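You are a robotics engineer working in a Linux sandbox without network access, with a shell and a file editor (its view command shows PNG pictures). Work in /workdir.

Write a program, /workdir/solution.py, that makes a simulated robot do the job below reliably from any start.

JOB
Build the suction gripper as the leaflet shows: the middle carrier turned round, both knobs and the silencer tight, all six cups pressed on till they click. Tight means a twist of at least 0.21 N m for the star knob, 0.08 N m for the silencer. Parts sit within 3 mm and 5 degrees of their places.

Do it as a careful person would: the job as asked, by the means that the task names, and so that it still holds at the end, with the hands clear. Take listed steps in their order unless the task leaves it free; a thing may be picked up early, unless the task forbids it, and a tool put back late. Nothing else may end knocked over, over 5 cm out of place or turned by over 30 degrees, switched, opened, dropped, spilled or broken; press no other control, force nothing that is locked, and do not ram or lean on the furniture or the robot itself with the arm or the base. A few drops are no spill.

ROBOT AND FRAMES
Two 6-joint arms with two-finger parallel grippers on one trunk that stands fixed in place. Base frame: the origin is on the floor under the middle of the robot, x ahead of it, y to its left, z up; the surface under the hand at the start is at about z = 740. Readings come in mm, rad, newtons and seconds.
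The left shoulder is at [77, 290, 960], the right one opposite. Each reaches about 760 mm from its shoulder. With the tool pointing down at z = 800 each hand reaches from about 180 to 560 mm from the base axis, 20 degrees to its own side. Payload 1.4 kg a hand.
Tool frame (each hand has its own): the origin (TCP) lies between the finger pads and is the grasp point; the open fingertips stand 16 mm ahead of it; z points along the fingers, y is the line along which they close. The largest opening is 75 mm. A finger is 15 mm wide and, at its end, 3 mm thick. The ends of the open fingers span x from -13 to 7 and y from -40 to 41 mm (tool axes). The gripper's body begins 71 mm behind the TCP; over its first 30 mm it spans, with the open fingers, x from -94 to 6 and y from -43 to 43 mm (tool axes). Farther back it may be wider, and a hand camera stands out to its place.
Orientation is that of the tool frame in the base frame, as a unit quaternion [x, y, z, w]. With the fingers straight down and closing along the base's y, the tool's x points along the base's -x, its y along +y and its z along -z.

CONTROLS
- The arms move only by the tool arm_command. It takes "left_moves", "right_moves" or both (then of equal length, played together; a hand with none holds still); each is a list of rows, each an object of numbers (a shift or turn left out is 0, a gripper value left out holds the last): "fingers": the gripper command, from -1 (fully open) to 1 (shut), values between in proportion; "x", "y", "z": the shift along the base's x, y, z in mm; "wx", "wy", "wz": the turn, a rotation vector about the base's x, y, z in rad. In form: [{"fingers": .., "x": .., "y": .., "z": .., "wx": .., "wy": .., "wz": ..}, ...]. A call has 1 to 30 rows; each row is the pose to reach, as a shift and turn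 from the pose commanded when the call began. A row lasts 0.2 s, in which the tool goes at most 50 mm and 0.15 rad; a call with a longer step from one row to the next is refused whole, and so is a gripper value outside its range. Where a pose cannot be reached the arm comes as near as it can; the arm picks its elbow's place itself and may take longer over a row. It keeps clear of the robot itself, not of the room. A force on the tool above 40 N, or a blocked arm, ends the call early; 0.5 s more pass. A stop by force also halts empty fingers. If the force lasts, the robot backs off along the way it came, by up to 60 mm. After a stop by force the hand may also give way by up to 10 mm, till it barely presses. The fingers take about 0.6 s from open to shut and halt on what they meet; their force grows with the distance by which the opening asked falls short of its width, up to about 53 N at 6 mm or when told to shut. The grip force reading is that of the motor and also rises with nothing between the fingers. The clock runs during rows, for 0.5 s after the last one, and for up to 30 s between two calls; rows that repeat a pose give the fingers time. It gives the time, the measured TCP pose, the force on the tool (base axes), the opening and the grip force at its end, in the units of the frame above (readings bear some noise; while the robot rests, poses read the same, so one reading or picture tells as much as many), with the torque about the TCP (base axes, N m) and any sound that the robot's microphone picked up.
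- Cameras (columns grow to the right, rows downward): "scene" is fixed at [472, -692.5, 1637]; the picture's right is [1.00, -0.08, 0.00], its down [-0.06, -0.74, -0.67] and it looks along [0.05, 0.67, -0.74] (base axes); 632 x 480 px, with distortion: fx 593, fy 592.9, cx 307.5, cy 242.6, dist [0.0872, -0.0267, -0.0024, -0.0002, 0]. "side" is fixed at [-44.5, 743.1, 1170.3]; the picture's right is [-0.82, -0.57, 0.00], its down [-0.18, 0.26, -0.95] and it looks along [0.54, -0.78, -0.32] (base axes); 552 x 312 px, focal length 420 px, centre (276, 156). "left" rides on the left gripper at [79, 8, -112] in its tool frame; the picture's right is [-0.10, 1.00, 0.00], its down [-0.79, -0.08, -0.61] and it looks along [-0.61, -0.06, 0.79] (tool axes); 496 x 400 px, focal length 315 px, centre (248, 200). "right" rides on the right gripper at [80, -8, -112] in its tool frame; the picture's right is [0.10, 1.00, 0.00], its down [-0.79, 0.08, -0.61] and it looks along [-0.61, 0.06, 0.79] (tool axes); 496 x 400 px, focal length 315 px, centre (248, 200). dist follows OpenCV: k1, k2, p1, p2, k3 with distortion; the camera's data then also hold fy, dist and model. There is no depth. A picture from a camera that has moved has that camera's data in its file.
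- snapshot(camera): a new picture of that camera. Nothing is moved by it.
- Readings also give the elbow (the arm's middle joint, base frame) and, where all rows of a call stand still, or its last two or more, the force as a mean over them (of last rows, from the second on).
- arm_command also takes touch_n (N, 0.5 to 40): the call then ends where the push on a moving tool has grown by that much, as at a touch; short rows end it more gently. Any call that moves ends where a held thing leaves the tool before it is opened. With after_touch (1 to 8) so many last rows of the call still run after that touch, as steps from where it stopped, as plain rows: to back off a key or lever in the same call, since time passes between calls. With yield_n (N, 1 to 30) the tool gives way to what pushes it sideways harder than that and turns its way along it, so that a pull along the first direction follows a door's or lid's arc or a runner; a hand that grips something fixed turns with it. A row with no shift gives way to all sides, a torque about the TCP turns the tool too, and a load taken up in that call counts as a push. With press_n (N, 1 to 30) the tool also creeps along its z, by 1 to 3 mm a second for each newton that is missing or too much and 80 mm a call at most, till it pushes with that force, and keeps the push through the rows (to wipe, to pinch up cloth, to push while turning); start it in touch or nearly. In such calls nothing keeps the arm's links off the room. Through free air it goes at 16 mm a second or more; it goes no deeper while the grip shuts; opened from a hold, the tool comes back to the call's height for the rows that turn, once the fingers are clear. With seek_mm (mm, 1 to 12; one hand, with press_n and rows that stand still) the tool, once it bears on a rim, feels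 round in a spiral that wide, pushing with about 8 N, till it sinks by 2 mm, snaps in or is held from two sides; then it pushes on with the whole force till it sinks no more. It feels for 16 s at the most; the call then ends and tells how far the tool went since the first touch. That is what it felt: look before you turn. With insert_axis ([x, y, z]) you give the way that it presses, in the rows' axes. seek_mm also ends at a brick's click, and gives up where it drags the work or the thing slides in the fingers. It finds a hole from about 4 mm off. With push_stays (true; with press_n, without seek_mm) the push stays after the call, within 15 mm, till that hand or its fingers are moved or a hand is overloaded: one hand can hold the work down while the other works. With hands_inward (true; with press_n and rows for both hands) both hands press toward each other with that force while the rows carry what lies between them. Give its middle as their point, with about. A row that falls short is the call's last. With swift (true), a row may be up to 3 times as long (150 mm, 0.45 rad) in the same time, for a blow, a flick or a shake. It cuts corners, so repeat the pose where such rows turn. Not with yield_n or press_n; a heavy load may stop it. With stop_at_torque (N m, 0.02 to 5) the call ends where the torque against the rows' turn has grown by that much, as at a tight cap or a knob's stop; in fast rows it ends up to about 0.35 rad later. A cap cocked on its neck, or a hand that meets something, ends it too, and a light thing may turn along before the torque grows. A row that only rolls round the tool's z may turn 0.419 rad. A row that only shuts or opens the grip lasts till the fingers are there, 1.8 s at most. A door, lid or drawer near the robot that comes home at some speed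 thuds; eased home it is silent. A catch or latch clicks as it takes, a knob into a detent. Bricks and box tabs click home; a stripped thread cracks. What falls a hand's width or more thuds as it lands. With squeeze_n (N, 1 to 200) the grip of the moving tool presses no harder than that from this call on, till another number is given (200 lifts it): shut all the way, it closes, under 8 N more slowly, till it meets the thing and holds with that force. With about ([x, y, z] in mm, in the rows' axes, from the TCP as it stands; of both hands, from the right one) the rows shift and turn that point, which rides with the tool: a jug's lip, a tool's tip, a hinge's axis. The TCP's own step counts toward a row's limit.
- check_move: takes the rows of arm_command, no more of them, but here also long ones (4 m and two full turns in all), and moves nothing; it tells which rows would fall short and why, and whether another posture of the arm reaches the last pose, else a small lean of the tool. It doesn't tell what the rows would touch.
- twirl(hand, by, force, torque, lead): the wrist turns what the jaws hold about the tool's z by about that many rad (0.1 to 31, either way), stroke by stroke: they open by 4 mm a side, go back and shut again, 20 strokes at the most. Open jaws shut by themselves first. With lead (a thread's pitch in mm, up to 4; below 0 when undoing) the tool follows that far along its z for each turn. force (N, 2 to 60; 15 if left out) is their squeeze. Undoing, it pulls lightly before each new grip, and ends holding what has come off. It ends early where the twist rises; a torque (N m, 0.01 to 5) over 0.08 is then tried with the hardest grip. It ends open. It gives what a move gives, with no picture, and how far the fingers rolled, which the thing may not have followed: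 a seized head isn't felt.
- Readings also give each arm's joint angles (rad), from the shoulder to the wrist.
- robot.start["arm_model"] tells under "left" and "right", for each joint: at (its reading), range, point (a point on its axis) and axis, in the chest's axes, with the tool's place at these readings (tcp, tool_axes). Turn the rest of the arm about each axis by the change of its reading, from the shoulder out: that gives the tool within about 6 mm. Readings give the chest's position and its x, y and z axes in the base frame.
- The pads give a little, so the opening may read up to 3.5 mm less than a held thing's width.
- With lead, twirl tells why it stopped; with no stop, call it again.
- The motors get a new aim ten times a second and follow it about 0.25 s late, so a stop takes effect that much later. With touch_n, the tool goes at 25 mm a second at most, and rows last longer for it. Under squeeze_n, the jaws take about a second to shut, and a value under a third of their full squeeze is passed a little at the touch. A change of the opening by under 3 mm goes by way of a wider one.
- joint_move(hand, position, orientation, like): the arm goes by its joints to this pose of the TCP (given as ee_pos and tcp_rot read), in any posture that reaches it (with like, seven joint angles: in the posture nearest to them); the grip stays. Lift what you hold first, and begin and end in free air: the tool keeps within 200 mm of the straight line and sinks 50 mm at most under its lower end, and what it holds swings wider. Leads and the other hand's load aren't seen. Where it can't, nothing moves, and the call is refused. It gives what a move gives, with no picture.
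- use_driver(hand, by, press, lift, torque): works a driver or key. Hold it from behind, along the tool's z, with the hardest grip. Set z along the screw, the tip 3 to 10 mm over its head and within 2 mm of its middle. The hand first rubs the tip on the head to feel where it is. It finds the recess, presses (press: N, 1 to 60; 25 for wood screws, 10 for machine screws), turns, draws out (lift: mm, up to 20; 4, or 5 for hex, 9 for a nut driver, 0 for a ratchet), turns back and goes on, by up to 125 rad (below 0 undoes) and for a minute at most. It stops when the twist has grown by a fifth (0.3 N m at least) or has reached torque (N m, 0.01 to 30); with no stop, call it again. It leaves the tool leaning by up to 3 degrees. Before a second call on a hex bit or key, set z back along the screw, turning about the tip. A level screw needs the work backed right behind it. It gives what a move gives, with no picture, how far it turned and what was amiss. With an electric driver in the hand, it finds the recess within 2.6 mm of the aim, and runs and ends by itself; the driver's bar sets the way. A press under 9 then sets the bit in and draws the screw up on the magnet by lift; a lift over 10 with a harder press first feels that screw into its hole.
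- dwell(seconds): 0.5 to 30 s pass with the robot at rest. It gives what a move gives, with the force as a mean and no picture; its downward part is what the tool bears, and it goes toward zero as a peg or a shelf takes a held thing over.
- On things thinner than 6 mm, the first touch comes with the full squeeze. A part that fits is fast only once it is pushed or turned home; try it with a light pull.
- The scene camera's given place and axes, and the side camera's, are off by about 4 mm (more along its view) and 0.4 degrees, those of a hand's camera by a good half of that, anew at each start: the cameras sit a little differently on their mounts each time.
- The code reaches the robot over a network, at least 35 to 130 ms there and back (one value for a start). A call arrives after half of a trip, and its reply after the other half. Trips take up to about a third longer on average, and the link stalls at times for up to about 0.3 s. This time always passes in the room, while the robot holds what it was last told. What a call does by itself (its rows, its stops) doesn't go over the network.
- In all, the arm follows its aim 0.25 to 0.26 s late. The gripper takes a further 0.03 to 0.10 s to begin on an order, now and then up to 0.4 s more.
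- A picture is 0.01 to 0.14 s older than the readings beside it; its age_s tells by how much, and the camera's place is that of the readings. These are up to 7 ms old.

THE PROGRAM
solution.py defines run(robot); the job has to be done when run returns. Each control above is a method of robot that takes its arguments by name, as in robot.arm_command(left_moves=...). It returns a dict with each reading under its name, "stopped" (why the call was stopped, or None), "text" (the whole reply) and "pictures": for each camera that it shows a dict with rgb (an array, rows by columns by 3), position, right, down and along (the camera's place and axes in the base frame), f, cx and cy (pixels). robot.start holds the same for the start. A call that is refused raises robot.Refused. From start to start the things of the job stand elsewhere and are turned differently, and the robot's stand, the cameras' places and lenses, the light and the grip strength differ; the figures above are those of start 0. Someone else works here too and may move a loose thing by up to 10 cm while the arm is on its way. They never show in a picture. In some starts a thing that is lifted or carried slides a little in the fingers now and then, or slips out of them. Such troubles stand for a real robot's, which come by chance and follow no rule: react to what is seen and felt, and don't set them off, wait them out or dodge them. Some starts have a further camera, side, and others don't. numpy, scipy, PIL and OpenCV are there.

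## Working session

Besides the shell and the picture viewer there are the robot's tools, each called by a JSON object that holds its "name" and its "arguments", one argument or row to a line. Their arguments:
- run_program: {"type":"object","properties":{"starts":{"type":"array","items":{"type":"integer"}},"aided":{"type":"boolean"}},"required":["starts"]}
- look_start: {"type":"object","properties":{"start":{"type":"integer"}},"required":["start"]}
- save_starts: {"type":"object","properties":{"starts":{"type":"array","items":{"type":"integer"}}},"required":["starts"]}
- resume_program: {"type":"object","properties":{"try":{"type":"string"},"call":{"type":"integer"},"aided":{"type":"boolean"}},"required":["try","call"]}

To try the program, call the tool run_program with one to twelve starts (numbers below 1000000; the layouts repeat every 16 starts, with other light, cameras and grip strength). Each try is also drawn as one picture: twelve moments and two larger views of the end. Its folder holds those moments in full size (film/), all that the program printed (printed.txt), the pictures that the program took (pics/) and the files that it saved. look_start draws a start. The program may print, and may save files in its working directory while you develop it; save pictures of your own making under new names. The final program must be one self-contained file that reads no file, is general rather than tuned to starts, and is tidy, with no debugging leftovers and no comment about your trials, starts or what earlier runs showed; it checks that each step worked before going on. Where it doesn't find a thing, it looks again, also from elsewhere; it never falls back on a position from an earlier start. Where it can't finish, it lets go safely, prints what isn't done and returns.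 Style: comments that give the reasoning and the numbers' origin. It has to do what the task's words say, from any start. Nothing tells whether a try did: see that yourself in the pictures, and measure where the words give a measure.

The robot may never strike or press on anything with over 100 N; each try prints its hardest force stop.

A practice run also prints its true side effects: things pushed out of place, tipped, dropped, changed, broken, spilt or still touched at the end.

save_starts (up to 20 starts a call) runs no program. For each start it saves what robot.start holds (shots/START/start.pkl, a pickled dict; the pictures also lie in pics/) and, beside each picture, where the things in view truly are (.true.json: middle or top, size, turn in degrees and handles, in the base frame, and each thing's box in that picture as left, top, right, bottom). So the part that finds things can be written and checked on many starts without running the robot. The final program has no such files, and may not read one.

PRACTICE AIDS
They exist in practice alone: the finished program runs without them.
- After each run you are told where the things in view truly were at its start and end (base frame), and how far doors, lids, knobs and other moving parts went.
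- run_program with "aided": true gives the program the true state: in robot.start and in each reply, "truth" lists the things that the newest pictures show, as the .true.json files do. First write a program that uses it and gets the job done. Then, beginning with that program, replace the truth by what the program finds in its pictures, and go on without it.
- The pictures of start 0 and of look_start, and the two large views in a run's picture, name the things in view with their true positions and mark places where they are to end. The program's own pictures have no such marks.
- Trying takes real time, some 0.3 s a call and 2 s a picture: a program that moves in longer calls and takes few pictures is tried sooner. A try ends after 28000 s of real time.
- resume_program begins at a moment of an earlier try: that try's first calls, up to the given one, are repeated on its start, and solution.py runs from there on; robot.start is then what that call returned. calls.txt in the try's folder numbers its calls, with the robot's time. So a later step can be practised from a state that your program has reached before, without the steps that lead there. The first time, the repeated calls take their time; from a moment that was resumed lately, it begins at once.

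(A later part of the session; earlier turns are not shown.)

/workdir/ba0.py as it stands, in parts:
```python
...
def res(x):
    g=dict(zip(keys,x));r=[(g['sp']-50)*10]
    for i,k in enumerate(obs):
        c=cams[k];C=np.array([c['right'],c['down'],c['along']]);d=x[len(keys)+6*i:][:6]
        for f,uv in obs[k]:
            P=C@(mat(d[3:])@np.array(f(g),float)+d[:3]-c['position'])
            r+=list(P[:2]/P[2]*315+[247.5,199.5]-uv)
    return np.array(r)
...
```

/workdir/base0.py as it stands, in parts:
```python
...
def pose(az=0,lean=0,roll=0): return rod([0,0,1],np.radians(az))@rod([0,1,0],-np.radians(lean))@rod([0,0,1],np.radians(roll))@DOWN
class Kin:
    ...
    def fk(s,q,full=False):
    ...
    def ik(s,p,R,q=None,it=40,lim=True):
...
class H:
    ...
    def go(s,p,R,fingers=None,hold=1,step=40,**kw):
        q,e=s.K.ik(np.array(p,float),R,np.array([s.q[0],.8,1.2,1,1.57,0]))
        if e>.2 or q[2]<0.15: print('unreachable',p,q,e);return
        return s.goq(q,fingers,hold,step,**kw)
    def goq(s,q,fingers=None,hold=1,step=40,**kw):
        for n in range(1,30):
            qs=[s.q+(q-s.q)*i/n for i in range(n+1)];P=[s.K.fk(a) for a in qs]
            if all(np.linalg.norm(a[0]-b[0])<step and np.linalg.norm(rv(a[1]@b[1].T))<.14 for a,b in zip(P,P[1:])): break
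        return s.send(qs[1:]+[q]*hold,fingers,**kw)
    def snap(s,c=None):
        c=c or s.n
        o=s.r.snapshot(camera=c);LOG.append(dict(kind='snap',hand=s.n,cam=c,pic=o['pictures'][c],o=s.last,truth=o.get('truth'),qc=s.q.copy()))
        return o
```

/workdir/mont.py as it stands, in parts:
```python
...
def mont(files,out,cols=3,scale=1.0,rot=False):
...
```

```bash
cd /workdir; cat > vis.py <<'EOF'
import cv2
import numpy as np
from scipy.spatial.transform import Rotation

def turn(w): return Rotation.from_rotvec(w).as_matrix()
def rotvec(R): return Rotation.from_matrix(R).as_rotvec()
def frame(R=np.eye(3), p=(0,0,0)):
    T=np.eye(4);T[:3,:3]=R;T[:3,3]=p
    return T
def inv(T): return frame(T[:3,:3].T,-T[:3,:3].T@T[:3,3])
def apply(T,X): return np.asarray(X)@T[:3,:3].T+T[:3,3]
def flat(x,y,z,yaw=0.): return frame(turn([0,0,yaw]),(x,y,z))
def nudge(T,d): return frame(turn(d[3:6])@T[:3,:3],T[:3,3]+d[:3])
def gap(A,B): return np.r_[A[:3,3]-B[:3,3],rotvec(A[:3,:3]@B[:3,:3].T)]

def box(x0,x1,y0,y1,z0,z1):
    ring=np.array([[x0,y0,0],[x1,y0,0],[x1,y1,0],[x0,y1,0]],float)
    return [(ring+[0,0,z0],ring+[0,0,z1])]
def lathe(x,y,*profile,n=24,phase=0.):
    a=np.arange(n)*2*np.pi/n+phase
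    grow=1/np.cos(np.pi/n)**.67 if n>8 else 1
    rings=[np.c_[x+r*grow*np.cos(a),y+r*grow*np.sin(a),np.full(n,z)] for r,z in profile]
    return [(p,q) for p,q in zip(rings,rings[1:]) if q[0,2]>p[0,2]]
def spot(x,y,r,z): return lathe(x,y,(r,z),(r,z+.01))

class Shape:
    def __init__(self,solids,hiders=()):
        V=[];E=[];self.solids=list(solids)+list(hiders)
        self.planes=np.zeros((len(self.solids),26,4));self.planes[:,:,3]=1e9
        self.ball=[];k=0
        for s,(lo,hi) in enumerate(self.solids):
            n=len(lo);i=np.arange(n);j=(i+1)%n;both=np.vstack([lo,hi]);mid=both.mean(0)
            N=np.vstack([np.cross(hi[j]-lo[i],hi[i]-lo[j]),np.cross(lo,lo[j]).sum(0),np.cross(hi,hi[j]).sum(0)])
            C=np.vstack([(lo[i]+lo[j]+hi[i]+hi[j])/4,lo.mean(0),hi.mean(0)])
            N*=(np.sign(((C-mid)*N).sum(1))/np.linalg.norm(N,axis=1))[:,None]
            self.planes[s,:n+2]=np.c_[N,(N*C).sum(1)]
            self.ball.append(np.r_[mid,np.linalg.norm(both-mid,axis=1).max()])
            if s<len(solids):
                f=26*s;o=np.ones(n,int)
                if hi[0,2]-lo[0,2]>.02 or hi[0,2]<lo[0,2]:
                    E+=[np.c_[k+i,k+j,f+i,(f+n)*o,o],np.c_[k+j,k+n+j,f+i,f+j,o*(n<=8)]]
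                E.append(np.c_[k+n+i,k+n+j,f+i,(f+n+1)*o,o])
            V.append(both);k+=2*n
        self.V=np.vstack(V);self.E=np.vstack(E) if E else None;self.ball=np.array(self.ball)
    def hides(self,eye,X,margin):
        d=X-eye;L=np.linalg.norm(d,axis=1);d=d/L[:,None];c=self.ball[:,:3]-eye
        t=d@c.T;r=self.ball[:,3]+2*abs(margin)
        i,s=np.nonzero(((c*c).sum(1)-t*t<r*r)&(t-r<L[:,None]))
        P=self.planes[s]
        slope=np.einsum('kfj,kj->kf',P[:,:,:3],d[i]);room=P[:,:,3]+margin-P[:,:,:3]@eye
        t=room/np.where(abs(slope)<1e-9,1e-9,slope)
        enter=np.where(slope<-1e-9,t,-1e9).max(1);leave=np.where(slope<-1e-9,1e9,t).min(1)
        out=np.zeros(len(X),bool);out[i[(enter<leave)&(enter<L[i])&(leave>0)]]=True
        return out

class View:
    def __init__(self,pic,T=None):
        self.rgb=pic['rgb'];self.h,self.w=self.rgb.shape[:2]
        self.T=T if T is not None else frame(Rotation.from_matrix(np.array([pic['right'],pic['down'],pic['along']]).T).as_matrix(),pic['position'])
        self.f=np.array([pic['f'],pic.get('fy',pic['f'])]);self.c=np.array([pic['cx'],pic['cy']])-.5
        self.dist=np.array(pic.get('dist',np.zeros(5)),float)
        self.img=cv2.GaussianBlur(self.rgb.astype(np.float32),(0,0),.6)
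        self.gx=cv2.Scharr(self.img,-1,1,0)/32;self.gy=cv2.Scharr(self.img,-1,0,1)/32
    def project(self,X):
        P=apply(inv(self.T),X);z=np.maximum(P[...,2],5.);x=P[...,0]/z;y=P[...,1]/z
        if self.dist.any():
            k1,k2,p1,p2,k3=self.dist;r=np.minimum(x*x+y*y,1.);k=1+r*(k1+r*(k2+r*k3))
            x,y=x*k+2*p1*x*y+p2*(r+2*x*x),y*k+p1*(r+2*y*y)+2*p2*x*y
        return np.stack([x,y],-1)*self.f+self.c
    def ray(self,uv):
        K=np.array([[self.f[0],0,self.c[0]],[0,self.f[1],self.c[1]],[0,0,1]])
        xy=cv2.undistortPoints(np.array(uv,float).reshape(-1,1,2),K,self.dist).reshape(-1,2)
        return np.c_[xy,np.ones(len(xy))]@self.T[:3,:3].T
    def on_level(self,uv,z):
        d=self.ray(uv);return self.T[:3,3]+d*((z-self.T[2,3])/d[:,2])[:,None]
    def outline(self,shape,T,others=(),spacing=2.,border=3,ids=False):
        eye=apply(inv(T),self.T[:3,3]);P=shape.planes.reshape(-1,4);front=P[:,:3]@eye>P[:,3]
        a,b,f,g,sharp=shape.E.T
        keep=(front[f]!=front[g])|(front[f]&(sharp>0));a=a[keep];b=b[keep]
        uv=self.project(apply(T,shape.V));L=np.minimum(np.linalg.norm(uv[b]-uv[a],axis=1),900)+1e-9;end=np.cumsum(L)
        s=np.arange(spacing/2,end[-1],spacing);e=np.searchsorted(end,s);t=((end[e]-s)/L[e])[:,None];a=a[e];b=b[e]
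        X=shape.V[a]*t+shape.V[b]*(1-t);W=apply(T,X);uv=self.project(W)
        ok=((uv>border)&(uv<np.array([self.w,self.h])-1-border)).all(1)&(apply(inv(self.T),W)[:,2]>20)
        ok[ok]=~shape.hides(eye,X[ok],-.08)
        for other,U,margin in others:
            U=inv(U);ok[ok]=~other.hides(apply(U,self.T[:3,3]),apply(U,W[ok]),margin)
        D=(shape.V[a]-shape.V[b])[ok];D/=np.linalg.norm(D,axis=1)[:,None]
        if ids: return X[ok],D,(a[ok],b[ok],t[ok])
        return X[ok],D
    def normals(self,T,X,D):
        uv=self.project(apply(T,X));t=self.project(apply(T,X+.1*D))-uv
        return uv,np.c_[t[:,1],-t[:,0]]/(np.linalg.norm(t,axis=1)[:,None]+1e-12)
    def edges(self,uv,n,reach):
        s=np.arange(-np.ceil(2*reach)-1,np.ceil(2*reach)+2)/2
        P=(uv[:,None]+s[:,None]*n[:,None]).astype(np.float32)
        gx,gy=(cv2.remap(g,P,None,cv2.INTER_CUBIC) for g in (self.gx,self.gy))
        nx,ny=n[:,0,None,None],n[:,1,None,None]
        G=gx*nx+gy*ny;m=np.linalg.norm(G,axis=2);side=np.linalg.norm(gx*ny-gy*nx,axis=2)
        l,c,r=m[:,:-2],m[:,1:-1],m[:,2:]
        peak=(c>=l)&(c>r)&(c>4)&(side[:,1:-1]<.6*c)
        off=s[1:-1]+np.where(peak,.25*(l-r)/np.minimum(l+r-2*c,-1e-6),0)
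        score=peak*np.sqrt(c)*np.exp(-(off/reach)**2*1.5)
        i=np.arange(len(uv));k=score.argmax(1)
        return off[i,k],np.where(score[i,k]>0,c[i,k],0),np.sign(G[i,k+1].sum(1))
    def jac(self,T,X,n):
        W=apply(T,X);P=apply(inv(self.T),W);m=n*self.f/P[:,2:]
        g=np.c_[m,-(m*P[:,:2]).sum(1)/P[:,2]]@self.T[:3,:3].T
        return np.c_[g,np.cross(W-T[:3,3],g)]
    def response(self):
        if not hasattr(self,'resp'):
            out=[]
            for a in np.arange(8)*np.pi/8:
                c,s=float(np.cos(a)),float(np.sin(a))
                m=np.linalg.norm(self.gx*c+self.gy*s,axis=2)-np.linalg.norm(self.gx*s-self.gy*c,axis=2)
                m=np.clip(m-2,0,None);m=m/(m+12)
                out.append(cv2.GaussianBlur(m,(0,0),1.))
            self.resp=np.array(out)
        return self.resp
    def shift(self,T,X,D,reach):
        uv,n=self.normals(T,X,D);R=np.pad(self.response(),((0,0),(2*reach,2*reach),(2*reach,2*reach)))
        k=np.round(np.arctan2(n[:,1],n[:,0])*8/np.pi).astype(int)%8;S=np.zeros((2*reach+1,)*2,np.float32)
        for (u,v),o in zip(np.round(uv).astype(int)+reach,k):
            if 0<=u<R.shape[2]-2*reach and 0<=v<R.shape[1]-2*reach: S+=R[o,v:v+2*reach+1,u:u+2*reach+1]
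        v,u=np.unravel_index(S.argmax(),S.shape)
        return np.array([u-reach,v-reach]),S.max()/max(len(X),1)
    def moved(self,T,X,duv):
        c=apply(T,X.mean(0));z=apply(inv(self.T),c)[2]
        return nudge(T,np.r_[self.T[:3,:2]@(duv/self.f*z),0,0,0])
    def fit(self,shape,T,info,others=(),prior=None,reaches=(5,4,3,2,1.5,1.5)):
        prior=T if prior is None else prior;H=np.zeros((6,6));good=0;n_good=0
        for k,reach in enumerate(reaches):
            if k%2==0: X,D=self.outline(shape,T,others)
            if len(X)<8: return T,np.zeros((6,6)),0.,0
            uv,n=self.normals(T,X,D);off,mag,_=self.edges(uv,n,reach);goal=uv+off[:,None]*n
            for _ in range(4):
                r=((goal-self.project(apply(T,X)))*n).sum(1);J=self.jac(T,X,n)
                w=mag/(mag+15)/(1+(r/(.3*reach))**2)/.6**2
                H=J.T@(J*w[:,None])
                T=nudge(T,np.linalg.solve(H+info,J.T@(w*r)+info@gap(prior,T)))
            hit=(mag>0)&(abs(r)<.8);good=hit.mean();n_good=int(hit.sum())
        return T,H,good,n_good
def prior(mm,deg):
    return np.diag(1/np.r_[np.ones(3)*mm,np.radians(np.ones(3)*deg)]**2)
def draw(view,items,s=2,im=None):
    im=cv2.resize(view.rgb[:,:,::-1],None,fx=s,fy=s,interpolation=cv2.INTER_CUBIC) if im is None else im
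    for shape,T,others in items:
        X,D=view.outline(shape,T,others)
        if not len(X): continue
        uv,n=view.normals(T,X,D);off,mag,_=view.edges(uv,n,1.5)
        for p,o,m in zip(uv,off,mag):
            cv2.circle(im,tuple(np.round(((p+.5)*s-.5)*8).astype(int)),3,(0,255,255) if m>0 and abs(o)<.8 else (255,0,255),-1,cv2.LINE_AA,3)
    return im
EOF
cat > geo.py <<'EOF'
from vis import *
G=dict(sp=50,hx=51.4,hy=102.8,sy=89.3,sh=38.9,sr=4,px=20.9,ph=10,pr=2.5,nx=95.7,nz=4.2,nr=5,ex=109.4,ey=11.4,ez=-1.8,th=18.3,dr=7,eb=-20,pc=.7,sc=.7,nc=.7,lx=35,l0=-3,l1=-15,
 c_w=11,c_h=14,c_l=50,c_hx=21,c_hr=2.8,c_sx=38,c_nr=8.5,c_nh=4,c_r1=6.5,c_z1=24,c_t1=31,c_p1=3.5,c_r2=6,c_z2=44,c_t2=51,c_p2=2.7,c_c=.6,
 b_l=103,b_w=9,b_h=12,b_x=89.3,b_r=4.7,
 p_x=72,p_y=46,p_h=10,p_s=45,p_r=24,
 L_n=6.5,L_z1=9,L_r1=13,L_z2=14,L_r2=8,L_z3=18,L_r3=13.5,L_z4=23.3,L_h=24,
 S_n=5,S_z1=8,S_r1=9,S_z2=11.5,S_r2=6,S_z3=14.5,S_r3=9.5,S_z4=18.3,S_h=19,
 k_hr=9,k_z=10,k_h=22,k_r=17,k_i=14,k_b=6.5,k_o=4,s_r=11,s_z=10,s_h=45,s_b=11.5)
import os,json
if os.path.exists('/workdir/geo.json'): G.update(json.load(open('/workdir/geo.json')))
def base(g):
    s=box(-g['hx'],g['hx'],-g['hy'],g['hy'],-g['th'],0)+box(g['hx'],g['ex'],-g['ey'],g['ey'],g['eb'],g['ez'])
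    s+=lathe(g['nx'],0,(g['nr'],g['ez']),(g['nr'],g['nz']-g['nc']),(g['nr']-g['nc'],g['nz']))
    for y in (-g['sp'],0,g['sp']):
        s+=spot(0,y,g['dr'],0)
        for x in (-g['px'],g['px']): s+=lathe(x,y,(g['pr'],0),(g['pr'],g['ph']),n=12)
    for y in (-g['sy'],g['sy']): s+=lathe(0,y,(g['sr'],0),(g['sr'],g['sh']),n=16)
    return Shape(s)
def carrier(g):
    h=g['c_h'];s=box(-g['c_l'],g['c_l'],-g['c_w'],g['c_w'],0,h);hid=[]
    for k,x in (('1',-g['c_sx']),('2',g['c_sx'])):
        s+=spot(np.sign(x)*g['c_hx'],0,g['c_hr'],h)
        hid+=lathe(x,0,(g['c_nr'],h),(g['c_nr'],h+g['c_nh']),n=12)
        s+=lathe(x,0,(g['c_r'+k],h+g['c_nh']),(g['c_r'+k],g['c_z'+k]),n=16)+lathe(x,0,(g['c_p'+k],g['c_z'+k]),(g['c_p'+k],g['c_t'+k]),n=12)
    return Shape(s,hid)
def bar(g): return Shape(box(-g['b_l'],g['b_l'],-g['b_w'],g['b_w'],0,g['b_h'])+spot(-g['b_x'],0,g['b_r'],g['b_h'])+spot(g['b_x'],0,g['b_r'],g['b_h']))
def cup_s(g,k,x=0,y=0,z=0):
    v=lambda n:g[k+'_'+n]
    return lathe(x,y,(v('n'),z),(v('n'),z+v('z1')),(v('r1'),z+v('z2')),(v('r2'),z+v('z3')),(v('r3'),z+v('h')))
def board(g):
    s=box(-g['p_x'],g['p_x'],-g['p_y'],g['p_y'],0,g['p_h'])
    for i in (-1,0,1): s+=cup_s(g,'L',i*g['p_s'],g['p_r'],g['p_h'])+cup_s(g,'S',i*g['p_s'],-g['p_r'],g['p_h'])
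    return Shape(s)
EOF
cat > t1.py <<'EOF'
from geo import *
import pickle,mont,time
LOG=[l for l in pickle.load(open('runs/003_start0/log.pkl','rb')) if l['kind']=='snap' and l['cam']=='left']
B=base(G);ims=[];out=[]
T0=flat(495,18,797,-.03)
for k,l in enumerate(LOG[4:13]):
    v=View(l['pic']);v.w=496;v.h=250
    t=time.time()
    best=None
    for rx in (-.06,0,.06):
      for ry in (-.08,0,.08):
       for rz in (-.06,0,.06):
        for dz in (-12,0,12):
          T=nudge(T0,[0,0,dz,rx,ry,rz]);X,D=v.outline(B,T,spacing=6)
          d,s=v.shift(T,X,D,40)
          if best is None or s>best[0]: best=(s,v.moved(T,X,d))
    T,H,g,n=v.fit(B,best[1],prior(30,10),reaches=(8,6,5,4,3,3,2,1.5,1.5))
    print(k,best[0],gap(T,T0).round(3),g,n,time.time()-t)
    ims.append(draw(v,[(B,T,())])[:520]);out.append((l['pic'],T))
pickle.dump(out,open('bfit.pkl','wb'))
mont.mont(ims[:8],'v/a.png',2)
EOF
python3 t1.py
```

```text
0 0.1641405 [15.926 14.969 30.652 -0.07  -0.057  0.031] 0.2275943396226415 193 0.6344389915466309
1 0.46662357 [ 7.4160e+00  1.8350e+00  2.4357e+01 -5.2000e-02  2.2000e-02 -1.3000e-02] 0.5561224489795918 218 0.49404287338256836
2 0.36443716 [21.214 -6.625 15.756 -0.083 -0.068  0.032] 0.6873804971319312 719 0.6896111965179443
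3 0.38375118 [ 16.744 -19.068  11.776  -0.097  -0.083   0.032] 0.6477272727272727 513 0.6637604236602783
4 0.41021845 [15.541 -1.685 12.331 -0.062 -0.088  0.044] 0.6735688185140073 553 0.61344313621521
5 0.45178527 [  8.402 -13.534  14.038  -0.087  -0.118   0.035] 0.5915238954012624 656 0.7274444103240967
6 0.29261786 [ 21.885 -14.657  17.456  -0.079  -0.068   0.038] 0.7377450980392157 602 0.5991644859313965
7 0.29077312 [ -6.082   0.517 -13.868  -0.05   -0.07    0.024] 0.4453860640301318 473 0.7160928249359131
8 0.3137062 [-1.386 -5.895 26.85  -0.081 -0.074  0.031] 0.5027085590465872 464 0.6612308025360107
```

View /workdir/v/a.png

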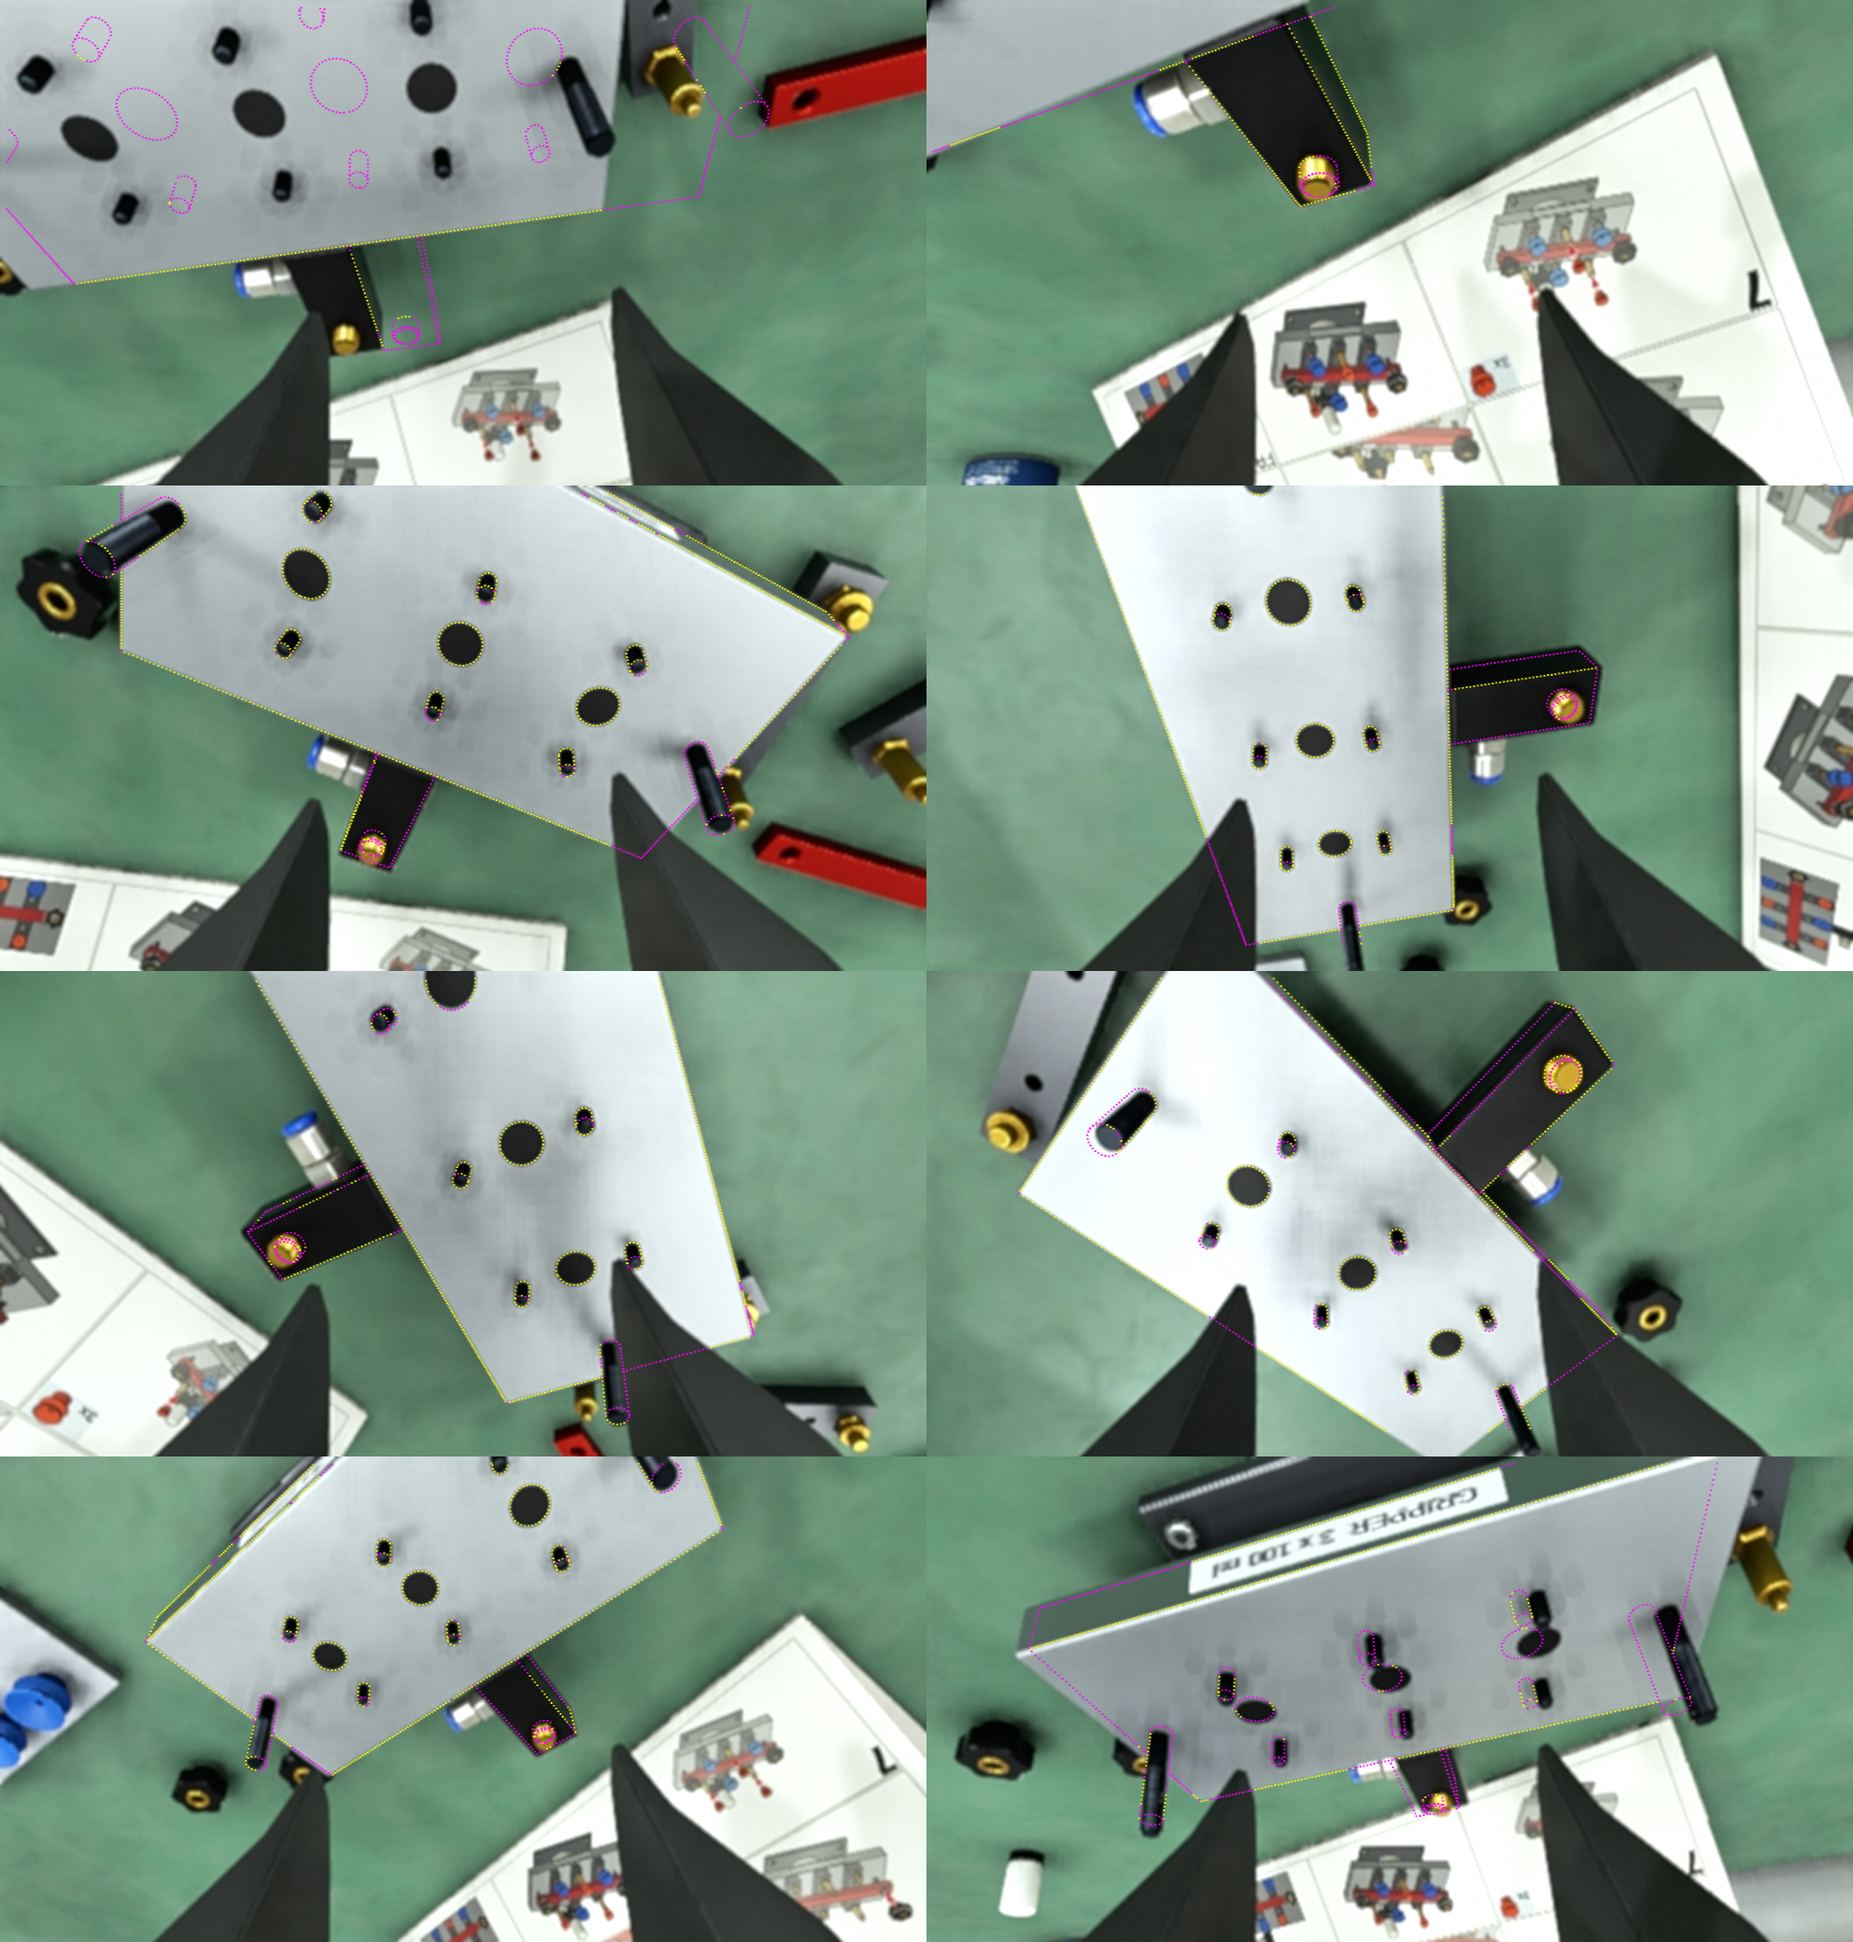

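```bash
cd /workdir; cat > body.py <<'EOF'
def run(robot):
    L=H(robot,'left');R=H(robot,'right')
    t=time.time();rng=np.random.default_rng(int(robot.start['left_ee_pos'][0]*10))
    R.go([250,-450,980],pose(0));L.go([250,450,980],pose(0));L.snap('scene')
    for A,sg in ((L,1),(R,-1)):
        A.go([330,sg*520,860],pose(sg*30,0))
        for f in (-1,-.5,0,.4,.7,1,-1):
            A.goq(A.q,fingers=f,hold=2);A.snap()
        A.go([350,sg*300,950],pose(0))
        n=0
        while n<30:
            az=-sg*30+rng.uniform(-30,30);lean=rng.uniform(0,30);roll=rng.uniform(-100,100)*(n%3>0)
            O=pose(az,lean,roll);look=O@[-.4,0,.92];tgt=np.array([500+rng.uniform(-30,30),10+rng.uniform(-50,50),800])
            cam=tgt-look*rng.uniform(190,260);p=cam-O@[79,0,-112]
            if p[2]<885 or cam[2]<900 or cam[0]>640: continue
            q,e=A.K.ik(p,O,np.array([A.q[0],.8,1.2,1,1.57,0]))
            if e>.2 or q[2]<.35 or abs(q[5])>2 or abs(q[3])>1.5: continue
            if min(A.K.fk(A.q+(q-A.q)*k)[0][2] for k in np.linspace(0,1,8))<880: continue
            A.goq(q);A.snap();n+=1
        A.go([480,sg*60,900],pose(-sg*20,20))
        q0=A.q.copy()
        for j in range(6):
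            for d in [.01,.02,.03,.04,.05,.06,.05,.04,.03,.02,.01,0,-.01,-.02,0]:
                q=q0.copy();q[j]+=d*(-1 if j==1 else 1);A.goq(q,hold=0)
                if d in(.06,-.02): A.snap()
        A.go([350,sg*300,950],pose(0));A.go([250,sg*450,980],pose(0))
    print('wall',time.time()-t)
    pickle.dump(LOG,open('log.pkl','wb'))
EOF
cat base0.py body.py > solution.py
```

```text
(no output)
```

{"name": "run_program", "arguments": {
  "starts": [0,1,2]
}}

```text
start 0: the program ran to its end; ended at 350 s after 365 calls; force stops 0; side effects: none; picture: runs/004_start0/film.png
truly, at the start (base frame, mm): cup carrier middle [486.0, 157.0, 766.0], turned 10.0 degrees; cup carrier middle [448.0, 229.0, 766.0], turned -22.0 degrees; cup carrier middle [408.0, 332.0, 766.0], turned 17.0 degrees; clamp bar middle [540.0, 316.0, 746.0], turned -83.0 degrees; large suction cup middle [442.0, -176.0, 762.0], turned -92.0 degrees; small suction cup middle [394.0, -174.0, 759.0], turned -92.0 degrees; large suction cup middle [440.0, -221.0, 762.0], turned -92.0 degrees; small suction cup middle [392.0, -219.0, 759.0], turned -92.0 degrees; large suction cup middle [439.0, -266.0, 762.0], turned -92.0 degrees; small suction cup middle [391.0, -264.0, 759.0], turned -92.0 degrees; star knob middle [539.0, -184.0, 751.0], turned -99.0 degrees; star knob middle [568.0, -117.0, 751.0], turned -106.0 degrees; silencer middle [671.0, -294.0, 762.0], turned -81.0 degrees; peg board middle [416.0, -220.0, 748.0], turned -92.0 degrees
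truly, at the end (base frame, mm): cup carrier middle [486.0, 157.0, 766.0], turned 10.0 degrees; cup carrier middle [448.0, 229.0, 766.0], turned -22.0 degrees; cup carrier middle [408.0, 332.0, 766.0], turned 17.0 degrees; clamp bar middle [540.0, 316.0, 746.0], turned -83.0 degrees; large suction cup middle [442.0, -176.0, 762.0], turned -92.0 degrees; small suction cup middle [394.0, -174.0, 759.0], turned -92.0 degrees; large suction cup middle [440.0, -221.0, 762.0], turned -92.0 degrees; small suction cup middle [392.0, -219.0, 759.0], turned -92.0 degrees; large suction cup middle [439.0, -266.0, 762.0], turned -92.0 degrees; small suction cup middle [391.0, -264.0, 759.0], turned -92.0 degrees; star knob middle [539.0, -184.0, 751.0], turned -99.0 degrees; star knob middle [568.0, -117.0, 751.0], turned -106.0 degrees; silencer middle [671.0, -294.0, 762.0], turned -81.0 degrees; peg board middle [416.0, -220.0, 748.0], turned -92.0 degrees
0.7, -1.2, -1.3] []
right t 332.0 cmd [479.2 -58.6 900. ] meas-cmd [ 0.8 -2.1 -1.6] dq [ 0.2  0.6  5.  -4.2 14.  -0.4] F [-2.9, -2.2, -0.6] []
right t 332.8 cmd [478.3 -57.1 900. ] meas-cmd [ 0.7 -1.6 -1.4] dq [ 0.4  0.9  3.8 -3.3 11.3 -0. ] F [-1.0, -0.2, -0.9] []
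right t 333.6 cmd [480. -60. 900.] meas-cmd [ 0.  -0.6 -1.4] dq [-1.5  3.4 -0.8  1.2 -1.5 -1. ] F [-4.9, -2.6, -1.1] []
right t 334.4 cmd [479.9 -59.6 900. ] meas-cmd [-0.4  0.4 -1.1] dq [ 1.1  1.7  1.3 -1.5 -1.5 -6.5] F [-2.8, -2.9, -3.1] []
right t 335.1 cmd [479.7 -59.2 900. ] meas-cmd [ 0.1 -0.5 -1.3] dq [-1.4  3.  -0.3  0.1 -2.8 -6.4] F [1.0, 1.2, -0.7] []
right t 335.9 cmd [479.6 -58.8 900. ] meas-cmd [ 0.1 -0.9 -1.3] dq [ -1.3   2.6   0.3  -0.1  -2.8 -16.3] F [0.7, 0.2, -0.4] []
right t 336.7 cmd [479.4 -58.3 900. ] meas-cmd [ 0.4 -1.3 -1.4] dq [ -2.9   1.7   2.5  -2.5  -5.3 -17.2] F [-0.8, 1.1, -0.2] []
right t 337.4 cmd [479.3 -57.9 900. ] meas-cmd [ 0.4 -1.4 -1.4] dq [ -2.6   1.9   2.   -1.9  -3.5 -16.8] F [0.1, -0.3, -0.2] []
right t 338.2 cmd [479.2 -57.5 900. ] meas-cmd [ 0.3 -1.2 -1.2] dq [ -2.3   1.6   1.8  -1.7  -3.5 -16.1] F [0.6, 0.0, -0.1] []
right t 339.0 cmd [479.3 -57.9 900. ] meas-cmd [ 0.2 -0.8 -1.3] dq [-2.3  1.6  2.3 -2.1 -3.1 -4.2] F [0.6, -0.3, -0.2] []
right t 339.8 cmd [479.4 -58.3 900. ] meas-cmd [-0.3 -0.6 -1.9] dq [-2.4  1.9  3.7 -2.1 -4.5  2. ] F [-2.7, -1.3, -1.2] []
right t 340.6 cmd [479.6 -58.8 900. ] meas-cmd [-0.3 -0.6 -1.9] dq [-2.4  0.2  6.9 -5.  -3.   5.3] F [0.9, 1.6, 1.2] []
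right t 341.3 cmd [479.7 -59.2 900. ] meas-cmd [-0.5 -0.2 -2. ] dq [-1.2  0.7  6.3 -4.5 -2.9  4.1] F [0.4, -0.4, -0.3] []
right t 342.1 cmd [479.9 -59.6 900. ] meas-cmd [-0.2 -0.3 -1.7] dq [-1.4  0.3  6.1 -5.4 -2.5  1.5] F [4.3, 1.3, 0.7] []
right t 343.2 cmd [480. -60. 900.] meas-cmd [-1.  -0.3 -2.7] dq [-1.1  1.9  6.7 -3.2 -2.2  9.8] F [4.4, 4.0, 1.0] []
right t 343.9 cmd [480.2 -60.4 900. ] meas-cmd [-1.3  0.  -3. ] dq [ 0.2  0.3 10.8 -7.1 -2.   4.8] F [-3.9, -2.6, -1.0] []
right t 344.7 cmd [480.3 -60.8 900. ] meas-cmd [-0.9 -0.7 -2.8] dq [-1.4  0.3 10.  -6.1 -2.   4.8] F [2.1, 0.1, 0.2] []
right t 345.6 cmd [480. -60. 900.] meas-cmd [-0.4 -1.3 -2.7] dq [-2.1  0.5  9.3 -6.3 -3.1 -9.7] F [2.6, 1.9, 0.7] []
right t 347.9 cmd [ 350. -300.  950.] meas-cmd [ 5.6 -0.8 -1.6] dq [  3.   16.4 -15.3  -7.   12.    7. ] F [3.9, 1.5, 0.0] []
right t 349.7 cmd [ 250. -450.  980.] meas-cmd [ 2.3 -0.5 -1.4] dq [ 11.8   1.9   4.1 -13.7  16.4  17.8] F [3.8, -1.2, 1.0] []
wall 235.3768048286438

start 1: the program ran to its end; ended at 359 s after 365 calls; force stops 0; side effects: none; picture: runs/004_start1/film.png
truly, at the start (base frame, mm): cup carrier middle [465.0, 194.0, 766.0], turned -30.0 degrees; cup carrier middle [487.0, 280.0, 766.0], turned -8.0 degrees; cup carrier middle [416.0, 335.0, 766.0], turned -9.0 degrees; clamp bar middle [609.0, 301.0, 746.0], turned -76.0 degrees; large suction cup middle [497.0, -130.0, 762.0], turned -120.0 degrees; small suction cup middle [455.0, -106.0, 759.0], turned -120.0 degrees; large suction cup middle [475.0, -169.0, 762.0], turned -120.0 degrees; small suction cup middle [433.0, -145.0, 759.0], turned -120.0 degrees; large suction cup middle [452.0, -208.0, 762.0], turned -120.0 degrees; small suction cup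 middle [411.0, -184.0, 759.0], turned -120.0 degrees; star knob middle [581.0, -54.0, 751.0], turned -127.0 degrees; star knob middle [654.0, -146.0, 751.0], turned -41.0 degrees; silencer middle [613.0, -218.0, 762.0], turned -93.0 degrees; peg board middle [454.0, -157.0, 748.0], turned -120.0 degrees
truly, at the end (base frame, mm): cup carrier middle [465.0, 194.0, 766.0], turned -30.0 degrees; cup carrier middle [487.0, 280.0, 766.0], turned -8.0 degrees; cup carrier middle [416.0, 335.0, 766.0], turned -9.0 degrees; clamp bar middle [609.0, 301.0, 746.0], turned -76.0 degrees; large suction cup middle [497.0, -130.0, 762.0], turned -120.0 degrees; small suction cup middle [455.0, -106.0, 759.0], turned -120.0 degrees; large suction cup middle [475.0, -169.0, 762.0], turned -120.0 degrees; small suction cup middle [433.0, -145.0, 759.0], turned -120.0 degrees; large suction cup middle [452.0, -208.0, 762.0], turned -120.0 degrees; small suction cup middle [411.0, -184.0, 759.0], turned -120.0 degrees; star knob middle [581.0, -54.0, 751.0], turned -127.0 degrees; star knob middle [654.0, -146.0, 751.0], turned -41.0 degrees; silencer middle [613.0, -218.0, 762.0], turned -93.0 degrees; peg board middle [454.0, -157.0, 748.0], turned -120.0 degrees
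 0.5 -0.2 -4.2  7.8 -0.8] F [2.4, 1.7, 1.8] []
right t 341.5 cmd [479.2 -58.6 900. ] meas-cmd [ 1.6 -1.  -0.1] dq [-0.9 -1.6  3.8 -7.5  7.6 -0.9] F [0.0, 0.5, 0.4] []
right t 342.3 cmd [478.3 -57.1 900. ] meas-cmd [ 1.7 -1.4  0.1] dq [-1.9 -1.9  3.4 -6.4  6.3 -1.9] F [3.3, 2.1, 0.0] []
right t 343.1 cmd [480. -60. 900.] meas-cmd [ 0.3  0.7 -0.1] dq [-1.7  0.1  0.6 -3.2 -7.7 -0.3] F [2.7, 1.2, 1.0] []
right t 344.1 cmd [479.9 -59.6 900. ] meas-cmd [-0.4  1.5 -0.2] dq [ 1.3 -0.4  1.7 -3.8 -6.3 -5.6] F [1.0, -0.1, 0.8] []
right t 344.9 cmd [479.7 -59.2 900. ] meas-cmd [-0.   0.9 -0.1] dq [-0.3 -1.   2.5 -4.4 -6.3 -2.9] F [-0.1, 0.2, 0.0] []
right t 345.6 cmd [479.6 -58.8 900. ] meas-cmd [ 0.   1.  -0.1] dq [ 0.4 -0.3  1.3 -3.5 -4.3 -2.2] F [-1.4, -0.1, -0.3] []
right t 346.4 cmd [479.4 -58.3 900. ] meas-cmd [ 0.2  0.4 -0.1] dq [  0.2  -0.5   1.7  -3.7  -4.4 -12.3] F [-1.1, -0.8, 0.1] []
right t 347.2 cmd [479.3 -57.9 900. ] meas-cmd [ 0.5  0.5 -0. ] dq [-1.  -0.6  1.7 -4.7 -5.  -3.1] F [-1.6, 0.0, -0.7] []
right t 348.0 cmd [479.2 -57.5 900. ] meas-cmd [ 0.1  0.6 -0. ] dq [-0.5 -2.2  4.5 -6.2 -5.2 -4.2] F [-0.8, -0.8, -0.3] []
right t 348.8 cmd [479.3 -57.9 900. ] meas-cmd [ 0.   1.1 -0. ] dq [ 0.4 -1.1  2.4 -4.5 -3.5  4.4] F [0.4, -0.1, 0.2] []
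right t 349.6 cmd [479.4 -58.3 900. ] meas-cmd [-0.3  1.2 -0.1] dq [ 0.2 -2.7  5.6 -6.4 -4.2 10. ] F [3.3, 2.0, 1.0] []
right t 350.3 cmd [479.6 -58.8 900. ] meas-cmd [-0.5  1.4 -0.4] dq [ 0.4 -0.   1.8 -2.7 -5.1  8.4] F [1.4, 0.5, 1.6] []
right t 351.1 cmd [479.7 -59.2 900. ] meas-cmd [ 0.2  0.4 -0.3] dq [-2.4 -2.   5.1 -6.4 -7.5  3.6] F [-1.5, -1.0, -0.5] []
right t 351.9 cmd [479.9 -59.6 900. ] meas-cmd [-0.1  0.8 -0.3] dq [-0.7 -0.9  3.1 -4.3 -4.6  6.5] F [0.3, 0.7, 0.0] []
right t 352.7 cmd [480. -60. 900.] meas-cmd [-0.1  0.9 -0.3] dq [-1.2 -1.4  3.8 -5.  -5.8  9.8] F [0.5, -0.8, -0.5] []
right t 353.4 cmd [480.2 -60.4 900. ] meas-cmd [-0.2  0.8 -0.4] dq [-0.3 -0.3  2.4 -3.5 -4.6  4.1] F [0.7, 1.1, -0.3] []
right t 354.2 cmd [480.3 -60.8 900. ] meas-cmd [-0.3  1.1 -0.4] dq [-0.2 -2.5  6.2 -7.  -4.6 10.2] F [0.5, 0.2, -0.5] []
right t 355.1 cmd [480. -60. 900.] meas-cmd [ 0.   0.3 -0.5] dq [-0.3 -2.6  6.9 -7.6 -3.9 -6. ] F [-0.7, -0.2, -0.2] []
right t 357.4 cmd [ 350. -300.  950.] meas-cmd [ 3.7 -0.4 -2.8] dq [ 3.5 15.3 -8.  -7.2 10.   5.5] F [3.8, -0.3, -1.3] []
right t 359.2 cmd [ 250. -450.  980.] meas-cmd [ 3.2 -5.2 -1.6] dq [  1.9  16.2  -9.1 -12.7  20.1   5.9] F [3.5, -1.0, 1.5] []
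wall 240.12706470489502

start 2: the program ran to its end; ended at 338 s after 365 calls; force stops 0; side effects: none; picture: runs/004_start2/film.png
truly, at the start (base frame, mm): cup carrier middle [369.0, 161.0, 766.0], turned -4.0 degrees; cup carrier middle [377.0, 264.0, 766.0], turned 23.0 degrees; cup carrier middle [462.0, 339.0, 766.0], turned 9.0 degrees; clamp bar middle [568.0, 270.0, 746.0], turned -98.0 degrees; large suction cup middle [376.0, -93.0, 762.0], turned -56.0 degrees; small suction cup middle [336.0, -120.0, 759.0], turned -56.0 degrees; large suction cup middle [401.0, -130.0, 762.0], turned -56.0 degrees; small suction cup middle [361.0, -157.0, 759.0], turned -56.0 degrees; large suction cup middle [426.0, -167.0, 762.0], turned -56.0 degrees; small suction cup middle [387.0, -194.0, 759.0], turned -56.0 degrees; star knob middle [620.0, -96.0, 751.0], turned -121.0 degrees; star knob middle [696.0, -215.0, 751.0], turned -51.0 degrees; silencer middle [700.0, -292.0, 762.0], turned -113.0 degrees; peg board middle [381.0, -144.0, 748.0], turned -56.0 degrees
truly, at the end (base frame, mm): cup carrier middle [369.0, 161.0, 766.0], turned -4.0 degrees; cup carrier middle [377.0, 264.0, 766.0], turned 23.0 degrees; cup carrier middle [462.0, 339.0, 766.0], turned 9.0 degrees; clamp bar middle [568.0, 270.0, 746.0], turned -98.0 degrees; large suction cup middle [376.0, -93.0, 762.0], turned -56.0 degrees; small suction cup middle [336.0, -120.0, 759.0], turned -56.0 degrees; large suction cup middle [401.0, -130.0, 762.0], turned -56.0 degrees; small suction cup middle [361.0, -157.0, 759.0], turned -56.0 degrees; large suction cup middle [426.0, -167.0, 762.0], turned -56.0 degrees; small suction cup middle [387.0, -194.0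, 759.0], turned -56.0 degrees; star knob middle [620.0, -96.0, 751.0], turned -121.0 degrees; star knob middle [696.0, -215.0, 751.0], turned -51.0 degrees; silencer middle [700.0, -292.0, 762.0], turned -113.0 degrees; peg board middle [381.0, -144.0, 748.0], turned -56.0 degrees
-4.5 -0.   8.9 -0.8] F [0.5, -0.2, -0.8] []
right t 320.4 cmd [479.2 -58.6 900. ] meas-cmd [ 1.9 -1.6 -0.5] dq [-1.1  2.4 -1.8 -2.3 10.2 -3.1] F [-1.3, -0.9, -1.3] []
right t 321.2 cmd [478.3 -57.1 900. ] meas-cmd [ 1.7 -1.5 -0.5] dq [-0.3  2.8 -2.7 -0.7 11.8 -0.8] F [-0.2, -0.3, 0.4] []
right t 322.0 cmd [480. -60. 900.] meas-cmd [ 0.7  0.8 -0.2] dq [-0.3  1.4 -1.2 -3.3 -2.9  0.2] F [3.3, 0.5, 0.2] []
right t 322.8 cmd [479.8 -59.6 900. ] meas-cmd [ 0.9  0.1 -0.5] dq [-1.8  2.  -1.2 -2.8 -5.5 -8.9] F [3.0, 1.9, 1.3] []
right t 323.6 cmd [479.7 -59.2 900. ] meas-cmd [ 0.7  0.6 -0.3] dq [-0.3  2.7 -3.1 -1.1 -2.6 -3.4] F [-0.1, 0.1, 0.6] []
right t 324.3 cmd [479.6 -58.8 900. ] meas-cmd [ 1.   0.1 -0.5] dq [-1.6  2.7 -2.3 -2.4 -3.8 -8.2] F [-2.1, -1.1, 0.2] []
right t 325.1 cmd [479.4 -58.3 900. ] meas-cmd [ 0.6  0.6 -0.4] dq [-0.3  3.8 -4.8  0.6 -4.2 -6.5] F [-0.1, -0.7, -1.4] []
right t 325.9 cmd [479.3 -57.9 900. ] meas-cmd [ 0.7  0.4 -0.4] dq [-0.9  3.1 -3.4 -0.8 -4.5 -7. ] F [2.7, 0.6, 1.4] []
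right t 326.6 cmd [479.2 -57.5 900. ] meas-cmd [ 0.7  0.3 -0.5] dq [-1.3  2.5 -1.9 -2.1 -4.4 -5.1] F [-1.1, -0.5, -0.2] []
right t 327.5 cmd [479.3 -57.9 900. ] meas-cmd [ 0.5  0.8 -0.7] dq [-0.9  2.5 -1.1 -2.8 -4.6  3.3] F [-3.7, -1.4, -1.0] []
right t 328.4 cmd [479.4 -58.3 900. ] meas-cmd [ 0.3 -0.2 -1.7] dq [-2.1  3.1  1.2 -2.6 -3.4  4. ] F [-5.2, -2.7, -0.9] []
right t 329.1 cmd [479.6 -58.8 900. ] meas-cmd [-0.1  0.8 -1.3] dq [-0.8  3.3 -0.6 -1.2 -4.   9.1] F [-1.4, -1.1, -0.6] []
right t 329.9 cmd [479.7 -59.2 900. ] meas-cmd [ 0.1  0.5 -1.4] dq [-1.3  3.8 -1.2 -0.8 -4.7  4.4] F [0.6, 0.4, 0.4] []
right t 330.7 cmd [479.8 -59.6 900. ] meas-cmd [-0.   0.7 -1.4] dq [-0.5  2.4  1.5 -3.1 -3.   8.8] F [0.8, 1.1, 0.0] []
right t 331.4 cmd [480. -60. 900.] meas-cmd [ 0.1  0.9 -1.1] dq [-0.7  1.   2.9 -5.4 -4.1  8.4] F [3.0, 1.8, 0.6] []
right t 332.2 cmd [480.1 -60.4 900. ] meas-cmd [-0.1  0.5 -1.4] dq [-0.5  2.5  1.1 -2.2 -3.4  4.2] F [0.3, 0.2, -0.3] []
right t 333.0 cmd [480.3 -60.8 900. ] meas-cmd [-0.4  1.  -1.5] dq [ 0.7  3.   0.6 -1.8 -2.2  8.9] F [-0.1, 0.7, 0.4] []
right t 333.8 cmd [480. -60. 900.] meas-cmd [ 0.   0.2 -1.4] dq [-0.4  2.6  0.9 -2.1 -3.  -3.7] F [-0.9, -1.1, -1.1] []
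right t 336.2 cmd [ 350. -300.  950.] meas-cmd [ 5.2 -0.  -2.8] dq [  4.4  13.5  -7.2 -14.3  10.1   8.4] F [4.9, 0.5, 0.8] []
right t 338.0 cmd [ 250. -450.  980.] meas-cmd [ 3.  -3.9 -1.3] dq [  3.9   5.7  -0.9 -18.3  17.5   7.8] F [3.3, -1.1, 1.5] []
wall 233.20926785469055
```

```bash
cd /workdir; ls runs; grep wall runs/*/printed.txt; grep -n "\['" runs/004*/printed.txt | head
```

```text
002_start0
003_start0
004_start0
004_start1
004_start2
runs/003_start0/printed.txt:wall 55.24529433250427
runs/004_start0/printed.txt:wall 235.3768048286438
runs/004_start1/printed.txt:wall 240.12706470489502
runs/004_start2/printed.txt:wall 233.20926785469055
```

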